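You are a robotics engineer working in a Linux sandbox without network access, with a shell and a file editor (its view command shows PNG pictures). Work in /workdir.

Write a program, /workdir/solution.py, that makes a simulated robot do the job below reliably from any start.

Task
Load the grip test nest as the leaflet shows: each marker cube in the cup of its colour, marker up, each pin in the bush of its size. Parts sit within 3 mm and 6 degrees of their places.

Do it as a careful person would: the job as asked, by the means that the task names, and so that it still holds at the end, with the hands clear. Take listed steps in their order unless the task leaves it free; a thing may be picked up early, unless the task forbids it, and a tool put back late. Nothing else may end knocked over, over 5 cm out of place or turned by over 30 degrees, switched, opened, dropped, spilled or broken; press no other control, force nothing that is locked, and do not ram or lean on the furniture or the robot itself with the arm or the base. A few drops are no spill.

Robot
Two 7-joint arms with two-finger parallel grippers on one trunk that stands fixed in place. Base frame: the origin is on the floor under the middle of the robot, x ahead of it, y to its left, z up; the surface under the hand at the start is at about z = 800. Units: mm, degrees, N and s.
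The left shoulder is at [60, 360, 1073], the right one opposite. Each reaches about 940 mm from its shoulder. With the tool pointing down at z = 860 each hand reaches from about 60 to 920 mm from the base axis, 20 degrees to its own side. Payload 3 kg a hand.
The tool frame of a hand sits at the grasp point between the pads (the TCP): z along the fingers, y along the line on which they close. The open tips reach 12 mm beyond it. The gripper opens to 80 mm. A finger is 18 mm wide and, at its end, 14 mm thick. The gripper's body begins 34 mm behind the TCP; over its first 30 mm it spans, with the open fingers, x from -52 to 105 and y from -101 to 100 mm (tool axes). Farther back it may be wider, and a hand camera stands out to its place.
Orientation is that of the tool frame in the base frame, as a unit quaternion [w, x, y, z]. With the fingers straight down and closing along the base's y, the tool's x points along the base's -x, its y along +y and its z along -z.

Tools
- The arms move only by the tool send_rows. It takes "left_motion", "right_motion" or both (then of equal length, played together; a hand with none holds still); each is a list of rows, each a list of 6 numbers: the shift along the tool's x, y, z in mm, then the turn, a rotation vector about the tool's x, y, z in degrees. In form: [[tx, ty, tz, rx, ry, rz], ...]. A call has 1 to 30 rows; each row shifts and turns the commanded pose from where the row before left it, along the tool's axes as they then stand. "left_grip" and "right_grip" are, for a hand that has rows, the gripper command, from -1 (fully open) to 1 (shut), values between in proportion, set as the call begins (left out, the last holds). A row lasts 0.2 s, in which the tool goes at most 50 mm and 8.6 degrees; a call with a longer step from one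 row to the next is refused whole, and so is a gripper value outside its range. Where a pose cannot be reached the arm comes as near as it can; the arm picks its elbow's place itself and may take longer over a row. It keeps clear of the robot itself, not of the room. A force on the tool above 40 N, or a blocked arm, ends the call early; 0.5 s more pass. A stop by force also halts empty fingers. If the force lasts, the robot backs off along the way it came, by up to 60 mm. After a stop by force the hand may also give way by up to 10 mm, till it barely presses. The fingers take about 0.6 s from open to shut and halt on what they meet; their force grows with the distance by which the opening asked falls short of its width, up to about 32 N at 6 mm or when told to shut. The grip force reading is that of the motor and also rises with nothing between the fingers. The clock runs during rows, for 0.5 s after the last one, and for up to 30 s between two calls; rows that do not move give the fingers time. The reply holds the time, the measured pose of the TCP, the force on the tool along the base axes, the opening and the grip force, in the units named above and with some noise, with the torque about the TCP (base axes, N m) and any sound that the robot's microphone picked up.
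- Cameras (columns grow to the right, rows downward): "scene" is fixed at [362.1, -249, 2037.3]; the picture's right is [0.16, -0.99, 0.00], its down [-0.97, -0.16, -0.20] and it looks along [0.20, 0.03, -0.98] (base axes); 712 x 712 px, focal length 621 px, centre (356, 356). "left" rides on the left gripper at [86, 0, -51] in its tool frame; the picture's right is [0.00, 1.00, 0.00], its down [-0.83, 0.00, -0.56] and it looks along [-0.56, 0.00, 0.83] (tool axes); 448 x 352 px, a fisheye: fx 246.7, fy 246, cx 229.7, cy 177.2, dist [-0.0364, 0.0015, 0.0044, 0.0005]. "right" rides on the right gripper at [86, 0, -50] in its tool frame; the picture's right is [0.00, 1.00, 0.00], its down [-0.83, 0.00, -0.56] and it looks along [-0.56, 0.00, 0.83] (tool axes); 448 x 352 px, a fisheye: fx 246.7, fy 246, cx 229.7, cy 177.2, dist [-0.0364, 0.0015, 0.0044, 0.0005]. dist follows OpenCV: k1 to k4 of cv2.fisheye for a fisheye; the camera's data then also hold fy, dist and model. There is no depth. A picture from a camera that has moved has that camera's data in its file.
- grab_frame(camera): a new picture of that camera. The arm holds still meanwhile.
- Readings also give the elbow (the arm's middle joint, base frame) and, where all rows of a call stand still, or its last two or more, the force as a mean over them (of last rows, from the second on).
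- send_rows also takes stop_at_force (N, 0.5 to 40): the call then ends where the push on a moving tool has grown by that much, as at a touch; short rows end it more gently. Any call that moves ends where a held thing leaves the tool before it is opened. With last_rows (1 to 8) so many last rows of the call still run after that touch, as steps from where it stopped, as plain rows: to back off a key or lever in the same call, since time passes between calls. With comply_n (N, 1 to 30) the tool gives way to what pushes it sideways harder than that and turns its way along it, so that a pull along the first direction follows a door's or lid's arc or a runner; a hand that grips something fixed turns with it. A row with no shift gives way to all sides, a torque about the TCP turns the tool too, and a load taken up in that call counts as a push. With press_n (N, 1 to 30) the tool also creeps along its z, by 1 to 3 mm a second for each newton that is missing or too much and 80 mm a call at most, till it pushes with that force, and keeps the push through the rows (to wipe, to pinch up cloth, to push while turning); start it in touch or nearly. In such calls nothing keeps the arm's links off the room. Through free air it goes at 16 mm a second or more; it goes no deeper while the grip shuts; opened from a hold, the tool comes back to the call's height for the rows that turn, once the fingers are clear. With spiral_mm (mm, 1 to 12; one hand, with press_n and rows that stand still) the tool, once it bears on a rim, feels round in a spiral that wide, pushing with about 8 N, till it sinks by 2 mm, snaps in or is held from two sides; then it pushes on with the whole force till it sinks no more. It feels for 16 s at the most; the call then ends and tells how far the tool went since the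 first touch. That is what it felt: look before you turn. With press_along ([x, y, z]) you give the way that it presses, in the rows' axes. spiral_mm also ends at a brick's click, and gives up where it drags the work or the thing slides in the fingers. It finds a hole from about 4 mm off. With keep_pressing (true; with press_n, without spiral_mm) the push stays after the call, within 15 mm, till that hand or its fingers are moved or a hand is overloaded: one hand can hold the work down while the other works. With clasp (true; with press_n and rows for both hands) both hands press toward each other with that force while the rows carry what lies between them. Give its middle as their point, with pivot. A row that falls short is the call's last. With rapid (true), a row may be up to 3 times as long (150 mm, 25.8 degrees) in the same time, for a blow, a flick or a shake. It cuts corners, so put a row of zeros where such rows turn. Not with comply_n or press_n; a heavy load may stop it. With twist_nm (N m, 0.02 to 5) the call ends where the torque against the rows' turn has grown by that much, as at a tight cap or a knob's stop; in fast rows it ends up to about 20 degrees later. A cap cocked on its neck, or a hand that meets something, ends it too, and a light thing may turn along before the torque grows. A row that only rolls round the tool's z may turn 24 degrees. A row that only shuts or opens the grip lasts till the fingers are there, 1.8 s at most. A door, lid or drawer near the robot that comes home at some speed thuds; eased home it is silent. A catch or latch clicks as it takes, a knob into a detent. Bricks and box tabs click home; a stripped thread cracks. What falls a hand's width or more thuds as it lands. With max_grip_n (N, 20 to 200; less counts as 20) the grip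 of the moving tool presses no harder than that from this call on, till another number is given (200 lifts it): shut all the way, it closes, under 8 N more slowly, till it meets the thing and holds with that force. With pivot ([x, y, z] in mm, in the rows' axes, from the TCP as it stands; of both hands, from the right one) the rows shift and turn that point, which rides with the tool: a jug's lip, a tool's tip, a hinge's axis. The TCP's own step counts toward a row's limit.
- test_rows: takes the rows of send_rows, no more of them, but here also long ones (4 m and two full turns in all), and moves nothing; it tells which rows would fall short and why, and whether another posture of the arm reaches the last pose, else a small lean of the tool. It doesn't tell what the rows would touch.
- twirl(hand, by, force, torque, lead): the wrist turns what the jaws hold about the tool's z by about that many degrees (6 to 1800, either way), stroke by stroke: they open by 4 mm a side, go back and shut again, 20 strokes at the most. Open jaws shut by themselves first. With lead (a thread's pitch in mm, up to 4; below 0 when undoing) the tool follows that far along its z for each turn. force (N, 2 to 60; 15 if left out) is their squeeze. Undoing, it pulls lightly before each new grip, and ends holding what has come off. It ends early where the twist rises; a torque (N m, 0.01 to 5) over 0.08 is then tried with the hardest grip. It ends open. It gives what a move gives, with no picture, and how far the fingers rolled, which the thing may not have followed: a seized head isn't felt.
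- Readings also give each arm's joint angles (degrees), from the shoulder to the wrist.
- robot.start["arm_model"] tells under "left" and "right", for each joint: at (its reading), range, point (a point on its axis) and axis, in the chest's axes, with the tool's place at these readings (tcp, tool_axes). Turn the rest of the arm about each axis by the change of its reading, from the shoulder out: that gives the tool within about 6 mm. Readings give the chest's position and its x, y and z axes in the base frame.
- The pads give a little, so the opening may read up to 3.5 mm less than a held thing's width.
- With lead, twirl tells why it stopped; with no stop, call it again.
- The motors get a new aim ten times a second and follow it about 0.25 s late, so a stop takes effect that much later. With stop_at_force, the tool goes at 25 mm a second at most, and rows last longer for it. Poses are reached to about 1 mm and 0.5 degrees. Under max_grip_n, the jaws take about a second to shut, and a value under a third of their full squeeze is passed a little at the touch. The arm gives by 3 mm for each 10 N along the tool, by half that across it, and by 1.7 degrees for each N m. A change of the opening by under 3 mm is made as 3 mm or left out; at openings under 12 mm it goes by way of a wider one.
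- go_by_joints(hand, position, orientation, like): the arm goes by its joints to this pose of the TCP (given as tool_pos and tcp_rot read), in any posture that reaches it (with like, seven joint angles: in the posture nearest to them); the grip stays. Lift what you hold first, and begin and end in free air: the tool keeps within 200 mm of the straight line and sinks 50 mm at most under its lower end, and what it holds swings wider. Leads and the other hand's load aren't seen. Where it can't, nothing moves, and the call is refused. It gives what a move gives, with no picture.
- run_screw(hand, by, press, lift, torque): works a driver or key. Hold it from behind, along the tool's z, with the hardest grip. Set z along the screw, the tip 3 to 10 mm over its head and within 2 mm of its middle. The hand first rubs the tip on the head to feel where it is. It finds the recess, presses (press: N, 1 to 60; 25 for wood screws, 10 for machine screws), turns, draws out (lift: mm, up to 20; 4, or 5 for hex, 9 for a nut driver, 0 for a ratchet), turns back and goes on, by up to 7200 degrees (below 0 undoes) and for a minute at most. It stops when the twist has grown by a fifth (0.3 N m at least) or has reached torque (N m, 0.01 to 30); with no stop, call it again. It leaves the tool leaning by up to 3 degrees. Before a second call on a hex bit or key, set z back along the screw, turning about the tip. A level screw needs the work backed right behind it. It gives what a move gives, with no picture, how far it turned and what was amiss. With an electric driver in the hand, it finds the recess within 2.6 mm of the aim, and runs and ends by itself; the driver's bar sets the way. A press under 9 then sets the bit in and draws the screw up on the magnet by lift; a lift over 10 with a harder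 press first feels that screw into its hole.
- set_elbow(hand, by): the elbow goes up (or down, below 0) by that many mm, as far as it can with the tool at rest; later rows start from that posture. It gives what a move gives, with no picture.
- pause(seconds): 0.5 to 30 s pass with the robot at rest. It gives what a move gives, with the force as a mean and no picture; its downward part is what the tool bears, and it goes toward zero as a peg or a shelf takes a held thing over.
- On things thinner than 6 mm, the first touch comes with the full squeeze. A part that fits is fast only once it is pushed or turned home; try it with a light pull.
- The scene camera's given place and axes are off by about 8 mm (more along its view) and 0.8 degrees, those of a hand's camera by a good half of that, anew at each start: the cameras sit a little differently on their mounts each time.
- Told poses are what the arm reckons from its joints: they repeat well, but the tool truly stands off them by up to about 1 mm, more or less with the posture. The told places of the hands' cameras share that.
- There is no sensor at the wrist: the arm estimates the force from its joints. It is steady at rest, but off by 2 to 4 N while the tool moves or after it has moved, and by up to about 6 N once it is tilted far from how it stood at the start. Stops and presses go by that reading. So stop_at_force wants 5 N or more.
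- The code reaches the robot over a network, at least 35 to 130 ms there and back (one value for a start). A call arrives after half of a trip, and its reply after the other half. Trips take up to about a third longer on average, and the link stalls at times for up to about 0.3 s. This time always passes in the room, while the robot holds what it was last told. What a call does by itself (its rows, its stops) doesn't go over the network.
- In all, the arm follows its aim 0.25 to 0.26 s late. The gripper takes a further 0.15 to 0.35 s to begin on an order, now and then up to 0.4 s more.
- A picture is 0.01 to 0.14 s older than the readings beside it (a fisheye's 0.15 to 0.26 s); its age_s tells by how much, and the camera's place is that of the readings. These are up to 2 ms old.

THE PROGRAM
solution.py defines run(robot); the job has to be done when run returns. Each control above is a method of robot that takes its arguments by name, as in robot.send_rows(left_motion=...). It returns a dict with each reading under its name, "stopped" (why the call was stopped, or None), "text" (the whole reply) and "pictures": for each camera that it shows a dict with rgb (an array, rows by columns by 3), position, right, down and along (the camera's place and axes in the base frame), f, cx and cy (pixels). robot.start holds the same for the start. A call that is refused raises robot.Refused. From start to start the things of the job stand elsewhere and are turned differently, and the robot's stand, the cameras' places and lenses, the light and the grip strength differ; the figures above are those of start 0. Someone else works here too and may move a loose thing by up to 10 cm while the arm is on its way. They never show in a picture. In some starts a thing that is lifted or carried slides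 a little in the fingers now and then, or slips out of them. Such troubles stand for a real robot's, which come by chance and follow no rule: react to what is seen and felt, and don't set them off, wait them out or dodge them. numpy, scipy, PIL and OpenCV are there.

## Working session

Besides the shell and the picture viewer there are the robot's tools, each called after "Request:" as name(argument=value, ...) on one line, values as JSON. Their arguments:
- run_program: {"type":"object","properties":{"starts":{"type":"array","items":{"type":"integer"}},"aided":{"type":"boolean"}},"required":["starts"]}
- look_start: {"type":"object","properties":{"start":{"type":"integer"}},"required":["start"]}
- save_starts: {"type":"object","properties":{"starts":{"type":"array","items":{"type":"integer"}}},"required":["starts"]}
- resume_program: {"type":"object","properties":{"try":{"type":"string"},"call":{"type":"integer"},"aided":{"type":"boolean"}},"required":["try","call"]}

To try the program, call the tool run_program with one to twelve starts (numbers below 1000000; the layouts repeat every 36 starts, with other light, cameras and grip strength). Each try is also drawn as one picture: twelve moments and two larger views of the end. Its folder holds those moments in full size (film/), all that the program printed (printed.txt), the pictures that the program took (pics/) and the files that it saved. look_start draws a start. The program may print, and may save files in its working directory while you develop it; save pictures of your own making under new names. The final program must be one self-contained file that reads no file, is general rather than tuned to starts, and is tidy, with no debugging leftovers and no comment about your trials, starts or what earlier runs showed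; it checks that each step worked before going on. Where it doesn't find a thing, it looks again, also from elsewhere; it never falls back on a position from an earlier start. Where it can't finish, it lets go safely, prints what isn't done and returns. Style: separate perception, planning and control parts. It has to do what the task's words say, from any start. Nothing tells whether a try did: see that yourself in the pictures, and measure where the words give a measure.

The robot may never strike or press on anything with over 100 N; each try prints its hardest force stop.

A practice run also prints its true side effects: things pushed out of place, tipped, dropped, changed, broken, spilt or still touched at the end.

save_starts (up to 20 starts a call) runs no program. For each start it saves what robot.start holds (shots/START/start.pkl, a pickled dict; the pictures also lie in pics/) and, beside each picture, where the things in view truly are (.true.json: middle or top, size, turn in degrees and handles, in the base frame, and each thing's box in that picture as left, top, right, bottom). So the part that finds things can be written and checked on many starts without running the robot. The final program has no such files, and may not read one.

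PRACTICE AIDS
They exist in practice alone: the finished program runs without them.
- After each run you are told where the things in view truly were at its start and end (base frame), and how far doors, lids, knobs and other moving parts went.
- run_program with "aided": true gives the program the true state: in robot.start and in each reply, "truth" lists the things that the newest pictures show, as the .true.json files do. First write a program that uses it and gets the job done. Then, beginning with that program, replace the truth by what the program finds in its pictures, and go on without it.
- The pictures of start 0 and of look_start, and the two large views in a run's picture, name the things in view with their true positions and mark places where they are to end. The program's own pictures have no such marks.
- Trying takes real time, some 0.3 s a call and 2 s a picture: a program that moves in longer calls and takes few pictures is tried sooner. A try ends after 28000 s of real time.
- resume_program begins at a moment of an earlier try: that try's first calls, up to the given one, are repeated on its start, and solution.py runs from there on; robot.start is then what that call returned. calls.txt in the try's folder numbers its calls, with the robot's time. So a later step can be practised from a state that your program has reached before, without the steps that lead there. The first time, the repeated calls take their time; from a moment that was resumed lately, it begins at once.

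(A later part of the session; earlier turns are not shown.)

View /workdir/v/a.png

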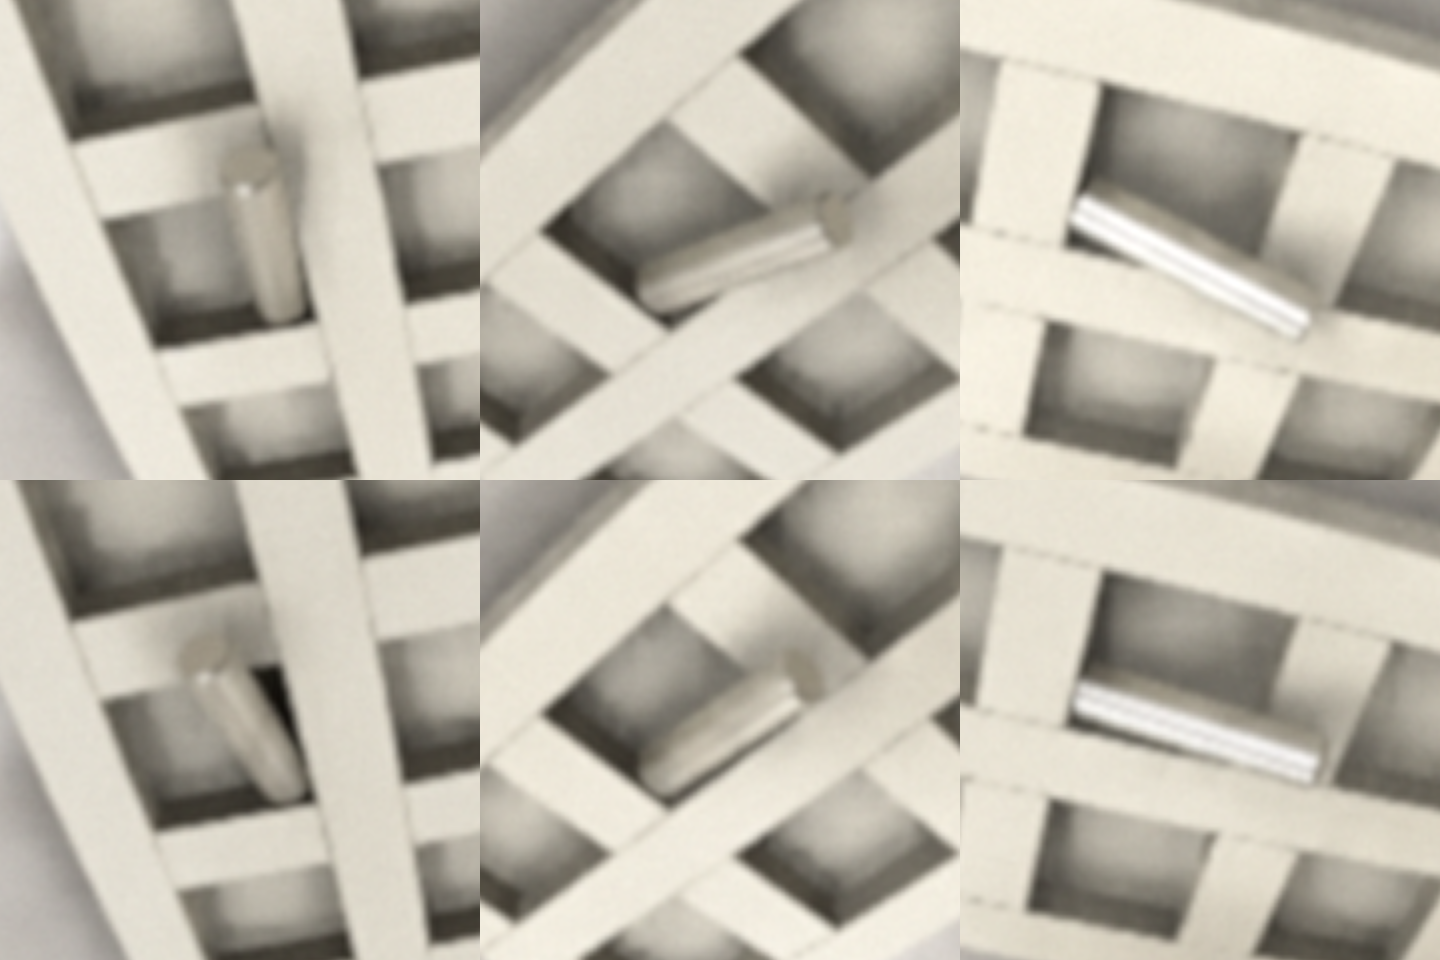

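```bash
cd /workdir; cat build.sh; ls; ls src dev; wc -l src/*.py; ls runs | tail -20
```

```text
#!/bin/bash
cd /workdir; cat src/[a-z]_*.py > core.py
if [ "$1" = dev ]; then cat core.py dev/hooks.py $2 > solution.py; fi
if [ "$1" = final ]; then cp core.py solution.py; fi
build.sh
core.py
dev
pics
runs
shots
solution.py
src
src_v1
src_v2
src_v3
src_v4
src_v5
src_v6
src_v7
start0
truth.py
v
dev:
bias.py
bias2.py
blind.py
blk_false.py
blk_plain.py
blk_track.py
cam.py
camtest.py
change_set.py
colours.py
cut18.py
decode.py
diff.py
drops.pkl
drops.py
drops2.py
dropsim.py
e.py
e1.py
e2.py
e3.py
e4.py
e4b.py
edit_search.py
furn.py
furn2.py
hid.py
holes.py
hooks.py
jumps.py
kin0.py
kin1.py
l1.py
l2.py
l3.py
l4.py
m0.pkl
m4.pkl
mont.py
nestfit.py
nestfit2.py
nestfit3.py
nestmoves.py
nestx.npy
none.pkl
none2.pkl
pl2.py
replay.py
resume.pkl
resume.py
skew.py
slips.py
steel_look.py
steel_look2.py
steel_run.py
steel_run2.py
steel_set.py
steel_set2.py
steelonly.py
streak.py
streaks2.py
streaks3.py
sub.py
summary.py
t1.py
t18.py
t20.py
t20b.py
t21.py
t_a.py
t_all.py
t_cover.py
t_dbg.py
t_detect.py
t_diff.py
t_disc.py
t_eq.py
t_f.py
t_f2.py
t_h3.py
t_h4.py
t_held.py
t_held2.py
t_mk.py
t_motion.py
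t_pin.py
t_pin2.py
t_plan.py
t_q.py
t_seq.py
t_survey.py
t_w.py
t_why.py
trim.py
tumble.py
util.py
x.py
xlib.py

src:
a_geometry.py
b_shapes.py
c_view.py
d_detect.py
e_world.py
f_plan.py
g_control.py
   197 src/a_geometry.py
   397 src/b_shapes.py
   242 src/c_view.py
   254 src/d_detect.py
   462 src/e_world.py
   456 src/f_plan.py
   499 src/g_control.py
  2507 total
023_start12
023_start25
024_start113
024_start114
025_start113
025_start24
025_start25
026_start18
026_start19
026_start3
027_start115
027_start116
027_start117
028_start11
028_start18
028_start19
028_start6
029_start15
029_start20
029_start6
```

```bash
cd /workdir; cat src/a_geometry.py src/b_shapes.py
```

```text
"""Loads the grip test nest: five marker cubes into their cups, three pins into their bushes.

The parts go in the leaflet's order and each marker is turned as the leaflet draws it.  The file
has five sections: geometry, the shapes of the things, perception (pictures to poses), planning
(poses to grasps and paths) and control (moves, checks and the job).  Units: mm, degrees, N.
"""
import contextlib
import copy
import functools
import itertools
from collections import Counter, namedtuple

import cv2
import numpy as np
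from scipy.linalg import block_diag
from scipy.spatial.transform import Rotation, Slerp

# ======================================================================================
# Geometry.  A pose is a 4 x 4 matrix; most helpers also take stacks of them.
# ======================================================================================

X, Y, Z = np.eye(3)
TOOL_DOWN = np.diag([-1.0, 1.0, -1.0])


def unit(v):
    return v / (np.linalg.norm(v, axis=-1, keepdims=True) + 1e-12)


def wrap(degrees):
    return (degrees + 180.0) % 360.0 - 180.0


def turn(axis, degrees):
    """The rotation (or rotations) about a unit axis."""
    cross = np.cross(np.eye(3), axis)
    a = np.radians(np.asarray(degrees, float))[..., None, None]
    return np.eye(3) + np.sin(a) * cross + (1.0 - np.cos(a)) * (cross @ cross)


def turn_onto(a, b):
    """The smallest rotation that takes direction a to direction b."""
    return turn(unit(np.cross(a, b)), angle_between(a, b))


def from_rotvec(degrees):
    return Rotation.from_rotvec(degrees, degrees=True).as_matrix()


def to_rotvec(rotation):
    return Rotation.from_matrix(rotation).as_rotvec(degrees=True)


def pose(position=(0.0, 0.0, 0.0), rotation=np.eye(3)):
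    position, rotation = np.asarray(position, float), np.asarray(rotation, float)
    result = np.zeros(np.broadcast_shapes(position.shape[:-1], rotation.shape[:-2]) + (4, 4))
    result[..., :3, :3], result[..., :3, 3], result[..., 3, 3] = rotation, position, 1.0
    return result


def flat(x, y, z, yaw=0.0):
    return pose((x, y, z), turn(Z, yaw))


def pos(poses):
    return poses[..., :3, 3]


def rot(poses):
    return poses[..., :3, :3]


def inverse(poses):
    back = np.swapaxes(rot(poses), -1, -2)
    return pose(-(back @ pos(poses)[..., None])[..., 0], back)


def transform(frame, points):
    return np.asarray(points, float) @ rot(frame).T + pos(frame)


def shifted(poses, shift):
    return pose(pos(poses) + shift, rot(poses))


def bearing(vectors):
    return np.degrees(np.arctan2(vectors[..., 1], vectors[..., 0]))


def yaw_of(poses):
    return bearing(rot(poses)[..., 0])


def angle_between(a, b):
    return np.degrees(np.arccos(np.clip(np.sum(a * b, axis=-1), -1.0, 1.0)))


def apart(a, b):
    """The distance and the angle between two poses."""
    return np.linalg.norm(pos(a) - pos(b)), np.linalg.norm(to_rotvec(rot(a).T @ rot(b)))


def tool_rotation(yaw, pitch=0.0, roll=0.0):
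    """Fingers down at no pitch and roll; a pitch above 0 raises the camera's side."""
    return turn(Z, yaw) @ TOOL_DOWN @ turn(Y, pitch) @ turn(X, roll)


def tool_angles(rotation):
    """Yaw, pitch and roll as tool_rotation takes them."""
    yaw, pitch, roll = Rotation.from_matrix(rotation @ TOOL_DOWN).as_euler("ZYX", degrees=True)
    return np.array([yaw, pitch, -roll])


class Boxes:
    """A solid, or several, as a set of oriented boxes."""

    def __init__(self, frames=(), halves=()):
        self.frames = np.reshape(frames, (-1, 4, 4))
        self.halves = np.reshape(halves, (-1, 3))

    @classmethod
    def span(cls, xs, ys, zs, frame=np.eye(4)):
        bounds = np.array([xs, ys, zs], float)
        return cls(frame @ pose(bounds.mean(1)), np.ptp(bounds, axis=1) / 2)

    @classmethod
    def column(cls, radius, zs, frame=np.eye(4)):
        """An upright cylinder, as the octagon within it."""
        long, short = radius * 0.924, radius * 0.383
        return cls.join(cls.span((-long, long), (-short, short), zs, frame @ flat(0, 0, 0, a))
                        for a in (0, 45, 90, 135))

    @classmethod
    def join(cls, solids):
        solids = [cls(), *solids]
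        return cls(np.concatenate([s.frames for s in solids]),
                   np.concatenate([s.halves for s in solids]))

    def __add__(self, other):
        return Boxes.join([self, other])

    def placed(self, frame):
        return Boxes(frame @ self.frames, self.halves)

    def grown(self, margin):
        return Boxes(self.frames, self.halves + margin)

    def local(self, points):
        """The points in the axes of each box: boxes by points by 3."""
        return (points[None] - pos(self.frames)[:, None]) @ rot(self.frames)

    def distance(self, points):
        """How far each point lies from the nearest box."""
        outside = np.maximum(np.abs(self.local(points)) - self.halves[:, None], 0.0)
        return np.linalg.norm(outside, axis=2).min(0, initial=np.inf)

    def hide(self, points, eye):
        """Which points have a box between them and the eye."""
        start = self.local(points)
        step = self.local(eye[None]) - start
        step[np.abs(step) < 1e-9] = 1e-9
        reach = np.copysign(self.halves[:, None], step)
        enter, leave = ((-reach - start) / step).max(2), ((reach - start) / step).min(2)
        return ((leave > np.maximum(enter, 0.0)) & (enter < 1.0)).any(0)

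    def clearance(self, poses, others, limit=30.0):
        """For this solid at each pose, its gap to the others up to limit; below 0 in overlap."""
        mine = poses[:, None] @ self.frames
        centres = others.local(pos(mine).reshape(-1, 3))
        rough = np.linalg.norm(np.maximum(np.abs(centres) - others.halves[:, None], 0.0), axis=2)
        rough = rough.reshape(len(others.halves), *mine.shape[:2])
        other, index, own = np.nonzero(rough - np.linalg.norm(self.halves, axis=1) < limit)
        result = np.full(len(poses), float(limit))
        relative = inverse(others.frames)[other] @ mine[index, own]
        np.minimum.at(result, index, box_gap(others.halves[other], self.halves[own], relative))
        return result

    def gap(self, place, others):
        return self.clearance(place[None], others)[0]


def box_gap(half_a, half_b, b_in_a):
    """The widest gap along the fifteen separating axes, for pairs of boxes."""
    r, t, size = rot(b_in_a), pos(b_in_a), np.abs(rot(b_in_a))
    gap = (np.abs(t) - half_a - np.einsum("nij,nj->ni", size, half_b)).max(1)
    along_b = np.abs(np.einsum("ni,nij->nj", t, r))
    gap = np.maximum(gap, (along_b - half_b - np.einsum("ni,nij->nj", half_a, size)).max(1))
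    for i, j in itertools.product(range(3), repeat=2):
        i1, i2, j1, j2 = (i + 1) % 3, (i + 2) % 3, (j + 1) % 3, (j + 2) % 3
        length = np.hypot(r[:, i1, j], r[:, i2, j])
        free = (np.abs(t[:, i2] * r[:, i1, j] - t[:, i1] * r[:, i2, j])
                - half_a[:, i1] * size[:, i2, j] - half_a[:, i2] * size[:, i1, j]
                - half_b[:, j1] * size[:, i, j2] - half_b[:, j2] * size[:, i, j1])
        gap = np.where(length > 0.05, np.maximum(gap, free / np.maximum(length, 0.05)), gap)
    return gap


# ======================================================================================
# The things: their solid shapes, and the edges that they show to a camera.
# ======================================================================================

TABLE_Z = 800.0
ORDER = ("blue", "yellow", "red", "green", "orange", "copper", "steel", "brass")
HUES = {"blue": (-126, 25), "yellow": (45, 10), "red": (3, 9), "green": (129, 25),
        "orange": (20, 8), "copper": (21, 10), "brass": (40, 10)}  # middle and spread
HUE_AXES = np.array([[1.0, -0.5, -0.5], [0.0, 0.866, -0.866]])
MARKERS = {"blue": "11011 01110 01010 01011 11100", "yellow": "11100 00101 10110 01001 11011",
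           "red": "10110 01101 11001 00111 10010", "green": "01101 10011 00110 11100 01011",
           "orange": "00111 11010 01001 10101 01110"}
BENCH_MARKER = "011100 001000 100100 000001 010010 111011"
PIN_RADII = {"copper": 10.5, "steel": 6.5, "brass": 8.5}

BRIGHTER = np.ones(3) / 3.0
EITHER_WAY = np.zeros(3)

# Samples of edges: where they are, their direction, a direction into their inner side and how
# the colour changes toward that side (EITHER_WAY where that depends on light and background).
Edges = namedtuple("Edges", "points along inward contrast")


def edges(points, along, inward, contrast):
    return Edges(*np.broadcast_arrays(points, along, inward, contrast))


def join_edges(groups):
    return Edges(*(np.concatenate(field) for field in zip(*groups)))


def place_edges(group, frame):
    return Edges(transform(frame, group.points), group.along @ rot(frame).T,
                 group.inward @ rot(frame).T, group.contrast)


def pick_edges(group, keep):
    return Edges(*(field[keep] for field in group))


def line(middle, along, half, inward, contrast, count=7):
    steps = np.linspace(-half, half, count)[:, None]
    return edges(middle + steps * along, along, inward, contrast)


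def circle(centre, radius, contrast, count=20):
    """A level circle, whose inner side is toward its centre."""
    outward = turn(Z, np.arange(count) * 360.0 / count) @ X
    return edges(centre + radius * outward, np.cross(Z, outward), -outward, contrast)


def tint(name):
    """The change of colour from grey toward a thing's own."""
    if name not in HUES:
        return EITHER_WAY
    return unit(turn(Z, HUES[name][0])[:2, 0] @ HUE_AXES)


def box_edges(half, eye, outline, crease, count=7):
    """The outline and the creases of a box round the origin."""
    groups = []
    for u, v, along in ((X, Y, Z), (X, Z, Y), (Y, Z, X)):
        for a, b in itertools.product((u, -u), (v, -v)):
            middle = (a + b) * half
            facing = np.array([a, b]) @ unit(eye - middle)
            if facing.max() > 0.12 and np.abs(facing).min() > 0.03:
                inward = -b if facing[0] > facing[1] else -a
                contrast = crease if facing.min() > 0 else outline
                groups.append(line(middle, along, 0.8 * half @ along, inward, contrast, count))
    return join_edges(groups)


class Marker:
    """A square black and white pattern in the plane z = 0, with a black frame on white."""

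    def __init__(self, rows, side):
        self.bits = np.array([[int(c) for c in row] for row in rows.split()], np.uint8)
        self.side = side
        cells = np.pad(np.pad(self.bits, 1), 1, constant_values=1).astype(float)
        step, mid = side / (len(cells) - 2), (len(cells) - 1) / 2
        groups = []
        for (di, dj), across, along in (((0, 1), X, Y), ((1, 0), -Y, X)):
            for (i, j), change in np.ndenumerate(np.diff(cells, axis=dj)):
                if change:
                    middle = step * np.array([j + dj / 2 - mid, mid - i - di / 2, 0.0])
                    groups.append(edges(middle[None], along, across * change, BRIGHTER))
        self.pattern = join_edges(groups)
        rows, columns = np.indices(cells.shape).reshape(2, -1)
        self.centres = step * np.c_[columns - mid, mid - rows, 0 * rows]
        self.white = cells.ravel() > 0
        self.corners = side / 2 * np.array([[-1, 1, 0], [1, 1, 0], [1, -1, 0], [-1, -1, 0]])


class Thing:
    """Something on the bench: its pose (None while not known) and the thing that holds it."""

    solid = Boxes()
    convex, round = True, False

    def __init__(self, name):
        self.name, self.pose, self.holder = name, None, None
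        self.store = None  # the holder in which it belongs before the job
        self.whereabouts = None  # the point at which it was last seen or felt
        self.searched = []  # the spots at which it has been sought since it was last held
        self.filled = set()  # the names of the parts that it holds

    def edges(self, eye):
        """The edges that face an eye; both in the thing's own axes."""
        raise NotImplementedError


class Die(Thing):
    """The coloured body of a cube, whichever way its marker faces."""

    HALF = 19.0
    solid = Boxes(np.eye(4), [HALF] * 3)

    def width(self, grip):
        return 2 * self.HALF

    def edges(self, eye):
        return box_edges(np.full(3, self.HALF - 0.35), eye, tint(self.name), EITHER_WAY, 9)


class Cube(Die):
    """A die with its marker on the face toward +z."""

    def __init__(self, name):
        super().__init__(name)
        self.marker = Marker(MARKERS[name], 28.0)

    def misfit(self, place, wanted):
        """How far, in mm and degrees, the cube at one pose is from another."""
        return apart(place, wanted)

    def drop(self, place):
        """How far its lowest point lies below its middle."""
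        return self.HALF * np.abs(rot(place)[2]).sum()

    def edges(self, eye):
        body = super().edges(eye)
        if unit(eye - self.HALF * Z)[2] < 0.2:
            return pick_edges(body, body.contrast.any(1))
        body = pick_edges(body, body.contrast.any(1) & (body.points[:, 2] < self.HALF - 1))
        return join_edges([body, place_edges(self.marker.pattern, pose(self.HALF * Z))])


class Pin(Thing):
    """A metal cylinder along z whose ends are alike."""

    HALF = 30.0
    CHAMFER = 0.8
    round = True

    def __init__(self, name):
        super().__init__(name)
        self.radius = PIN_RADII[name]
        self.solid = Boxes.column(self.radius, (-self.HALF, self.HALF))

    @staticmethod
    def by_its_ends(grip):
        return abs(grip[1, 2]) > 0.8

    def width(self, grip):
        """Its size between the pads, given its pose in the tool's axes."""
        return 2 * (self.HALF if self.by_its_ends(grip) else self.radius)

    def misfit(self, place, wanted):
        """How far, in mm and degrees, the pin at one pose is from another."""
        angle = angle_between(rot(place)[:, 2], rot(wanted)[:, 2])
        return np.linalg.norm(pos(place) - pos(wanted)), min(angle, 180.0 - angle)

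    def drop(self, place):
        """How far its lowest point lies below its middle."""
        return self.HALF * abs(place[2, 2]) + self.radius * np.hypot(*place[:2, 2])

    def edges(self, eye):
        groups, colour = [], tint(self.name)
        off_axis = np.hypot(*eye[:2])
        if off_axis > 2 * self.radius:
            spread = np.degrees(np.arccos(self.radius / off_axis))
            for outward in turn(Z, [spread, -spread]) @ (eye * (1, 1, 0) / off_axis):
                groups.append(line(self.radius * outward, Z, self.HALF - 3, -outward, colour, 19))
        inset = self.CHAMFER / 2
        for end in (Z, -Z):
            rim = circle(end * (self.HALF - inset), self.radius - inset, colour)
            sight = unit(eye - rim.points)
            wall, cap = -np.sum(sight * rim.inward, 1), sight @ end
            far_side = pick_edges(rim, (wall < -0.1) & (cap > 0.1))
            near_side = pick_edges(rim, (wall > 0.1) & (cap < -0.05))
            crease = pick_edges(rim, (wall > 0.1) & (cap > 0.35))
            groups += [far_side, edges(near_side.points, near_side.along, -end, colour),
                       edges(*crease[:3], EITHER_WAY)]
        return join_edges(groups)


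class Holder(Thing):
    """A thing with places for parts."""

    def slot(self, part):
        """Where a part belongs, in the holder's axes."""
        raise NotImplementedError

    def seat(self, part):
        return self.pose @ self.slot(part)


class Nest(Holder):
    """The plate with its cups and bushes; the origin is on the table under its middle."""

    PLATE = (98.0, 125.0, 8.0)
    CUPS = {"blue": (0.0, -25.5, 842.0, 45.0), "yellow": (-61.0, 35.5, 826.0, 30.0),
            "red": (61.0, 35.5, 826.0, 0.0), "green": (-61.0, -86.5, 812.0, 15.0),
            "orange": (61.0, -86.5, 812.0, -30.0)}
    CUP_INNER, CUP_OUTER, CUP_DEPTH = 20.25, 23.6, 12.0
    BUSHES = {"copper": (-60.0, 102.45), "steel": (0.0, 102.45), "brass": (60.0, 102.45)}
    BUSH_PLAY, BUSH_WALL, BUSH_TOP, BUSH_FLOOR = 0.35, 4.4, 29.4, 8.0
    convex = False

    def __init__(self):
        super().__init__("nest")
        x, y, top = self.PLATE
        inner, outer = self.CUP_INNER, self.CUP_OUTER
        solids = [Boxes.span((-x, x), (-y, y), (0, top))]
        for name in self.CUPS:
            floor = self.cup(name)
            solids.append(Boxes.span((-outer, outer), (-outer, outer), (-pos(floor)[2], 0), floor))
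            solids += [Boxes.span((inner, outer), (-outer, outer), (0, self.CUP_DEPTH),
                                  floor @ flat(0, 0, 0, a)) for a in (0, 90, 180, 270)]
        for name, place in self.BUSHES.items():
            solids.append(Boxes.column(self.bore(name) + self.BUSH_WALL, (0, self.BUSH_TOP),
                                       flat(*place, 0)))
        self.solid = Boxes.join(solids)

    def cup(self, name):
        x, y, floor, yaw = self.CUPS[name]
        return flat(x, y, floor - TABLE_Z, yaw)

    def bore(self, name):
        return PIN_RADII[name] + self.BUSH_PLAY

    def slot(self, part):
        if part.name in self.CUPS:
            return self.cup(part.name) @ pose(part.HALF * Z)
        return flat(*self.BUSHES[part.name], self.BUSH_FLOOR + part.HALF)

    def depth(self, part):
        """How deep a part sits in its seat."""
        return self.CUP_DEPTH if part.name in self.CUPS else self.BUSH_TOP - self.BUSH_FLOOR

    def edges(self, eye):
        groups = []
        for name, quarter in itertools.product(self.CUPS, (0, 90, 180, 270)):
            frame = self.cup(name) @ flat(0, 0, 0, quarter)
            groups.append(place_edges(self.wall_edges(name, transform(inverse(frame), eye)), frame))
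        for name, place in self.BUSHES.items():
            top = np.array([*place, self.BUSH_TOP])
            outer = circle(top, self.bore(name) + self.BUSH_WALL, -BRIGHTER)
            wall = -np.sum(unit(eye - outer.points) * outer.inward, 1)
            groups += [pick_edges(outer, wall < -0.03),
                       edges(*pick_edges(outer, wall > 0.15)[:3], BRIGHTER)]
            if name not in self.filled:
                groups.append(circle(top, self.bore(name), -BRIGHTER))
        return join_edges(groups)

    def wall_edges(self, name, eye):
        """Where the colour of the cup wall at +x ends, on its outer and its inner side."""
        groups, top = [], self.CUP_DEPTH * Z
        for x, outward in ((self.CUP_OUTER, X), (self.CUP_INNER, -X)):
            if (eye - x * X) @ outward > 0:
                groups.append(line(x * X, Y, 15.0, Z - outward, tint(name)))
            else:
                groups.append(line(x * X + top, Y, 15.0, -outward, tint(name)))
        return join_edges(groups[:1] if name in self.filled else groups)


class PinBlock(Holder):
    """The block in which the pins are stored; the origin is on the table under its middle."""

    HALVES = np.array([65.0, 25.0, 15.0])
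    HOLES = {"copper": 42.0, "steel": 0.0, "brass": -42.0}
    FLOOR, HOLE_PLAY = 6.0, 0.55
    solid = Boxes(pose(HALVES[2] * Z), HALVES)

    def __init__(self):
        super().__init__("pin block")

    def slot(self, pin):
        return flat(self.HOLES[pin.name], 0, self.FLOOR + pin.HALF)

    def edges(self, eye):
        middle = self.HALVES[2] * Z
        body = box_edges(self.HALVES - 0.3, eye - middle, EITHER_WAY, EITHER_WAY, 12)
        holes = [circle(2 * middle + x * X, PIN_RADII[name] + self.HOLE_PLAY, -BRIGHTER)
                 for name, x in self.HOLES.items() if name not in self.filled]
        return join_edges([place_edges(body, pose(middle)), *holes])


class Rack(Holder):
    """The tray with six pockets for cubes; the origin is on the table under its middle."""

    HALVES = np.array([110.0, 77.0, 11.0])
    PITCH, POCKET, FLOOR = 66.0, 22.0, 8.0
    POCKETS = {"yellow": (-66.0, 33.0), "orange": (0.0, 33.0),
               "red": (-66.0, -33.0), "green": (0.0, -33.0)}
    convex = False

    def __init__(self):
        super().__init__("rack")
        (x, y, _), top, rib = self.HALVES, 2 * self.HALVES[2], self.PITCH / 2 - self.POCKET
        solids = [Boxes.span((-x, x), (-y, y), (0, self.FLOOR))]
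        solids += [Boxes.span((-x, x), (v - rib, v + rib), (0, top)) for v in (-66, 0, 66)]
        solids += [Boxes.span((u - rib, u + rib), (-y, y), (0, top)) for u in (-99, -33, 33, 99)]
        self.solid = Boxes.join(solids)

    def slot(self, cube):
        return flat(*self.POCKETS[cube.name], self.FLOOR + cube.HALF)

    def edges(self, eye):
        middle = self.HALVES[2] * Z
        groups = [place_edges(box_edges(self.HALVES, eye - middle, EITHER_WAY, EITHER_WAY, 12),
                              pose(middle))]
        for u, v, out in itertools.product((-66, 0, 66), (-33, 33), (X, Y, -X, -Y)):
            rim = np.array([u, v, 2 * self.HALVES[2]]) + self.POCKET * out
            groups.append(line(rim, np.cross(Z, out), 14.0, out, BRIGHTER, 4))
        return join_edges(groups)


class Group(Thing):
    """A holder with its contents, which hide some of its edges and may add their own."""

    convex = False

    def __init__(self, holder, contents, with_edges):
        super().__init__(holder.name)
        members = [(holder, np.eye(4)), *contents]
        self.shown = members if with_edges else members[:1]
        self.solid = Boxes.join(thing.solid.placed(place) for thing, place in members)

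    def edges(self, eye):
        return join_edges(place_edges(thing.edges(transform(inverse(place), eye)), place)
                          for thing, place in self.shown)


class Bench(Thing):
    """The bench and its furniture, in the axes of the large marker in its corner."""

    TOP = Boxes.span((-1193, 56), (-630, 255), (-30, 0))
    SIDE_STAND = Boxes.span((56, 400), (-240, 320), (-30, 0))
    marker = Marker(BENCH_MARKER, 82.0)
    MARGIN = 12.0  # by which the outlines below may be too wide
    OUTLINES = Boxes.join([
        Boxes.span((-484, -54), (0, 40), (0, 300), pose((0, 23, 0), turn(X, -28))),  # leaflet
        Boxes.span((-13, 13), (-75, 75), (0, 17), flat(-506, 97, 0, -6.5)),  # pen
        Boxes.span((-842, -570), (-6, 150), (0, 50)),  # console
        Boxes.span((-835, -580), (20, 120), (0, 80)),  # its controls
        Boxes.span((-842, -570), (110, 160), (0, 125)),  # its display
        Boxes.span((-65, 65), (-50, 50), (0, 15), flat(-891, -277, 0, 4)),  # chequered board
        Boxes.span((-1186, -1006), (-348, -118), (0, 18)),  # scale
        Boxes.span((-1065, -1017), (-343, -295), (0, 26)),  # its button
        Boxes.span((-1156, -1052), (-80, -4), (0, 32)),  # sponge
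        Boxes.span((-1166, -1071), (15, 105), (0, 260)),  # spray bottle
        Boxes.span((-1186, -936), (175, 255), (0, 115))])  # socket
    solid = OUTLINES.grown(-0.7 * MARGIN * (X + Y))

    def __init__(self):
        super().__init__("bench")

    def edges(self, eye):
        return self.marker.pattern


TABLE = Boxes.span((0, 1600), (-1600, 1600), (TABLE_Z - 300, TABLE_Z))

# The hand, in the tool's axes.
PALM = Boxes.span((-25, 25), (-103, 103), (-56, -34))
WRIST = Boxes.join([Boxes.span((-32, 32), (-107, 107), (-155, -56)),
                    Boxes.span((-53, -28), (-19, 19), (-86, -43)),
                    Boxes.span((-47, 47), (-47, 47), (-270, -100))])
WRIST_SWEEP = Boxes.column(165.0, (-240, -175))  # where the forearm's end may be, in any posture
BETWEEN_FINGERS = Boxes.span((-25, 25), (-25, 25), (-40, -4))
FOREARM_AT_REST = Boxes.span((-160, 560), (-130, 130), (-400, -140))
CAMERA = pose((86.0, 0.0, -51.0), turn(Y, -34.0))
CAMERA_BODY = (Boxes.span((-14, 14), (-14, 14), (-26, 1), CAMERA)
               + Boxes.span((30, 90), (-8, 8), (-105, -62)))


def gripper(opening):
    return Boxes.join([PALM, WRIST, CAMERA_BODY, fingers(opening)])


def fingers(opening):
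    steps = ((9.5, (0, 15), (-10, 12)), (10, (7, 21), (-18, -10)), (11, (9, 27), (-35, -18)))
    return Boxes.join(Boxes.span((-x, x), side * (opening / 2 + np.array(ys)), zs)
                      for side in (1, -1) for x, ys, zs in steps)
```

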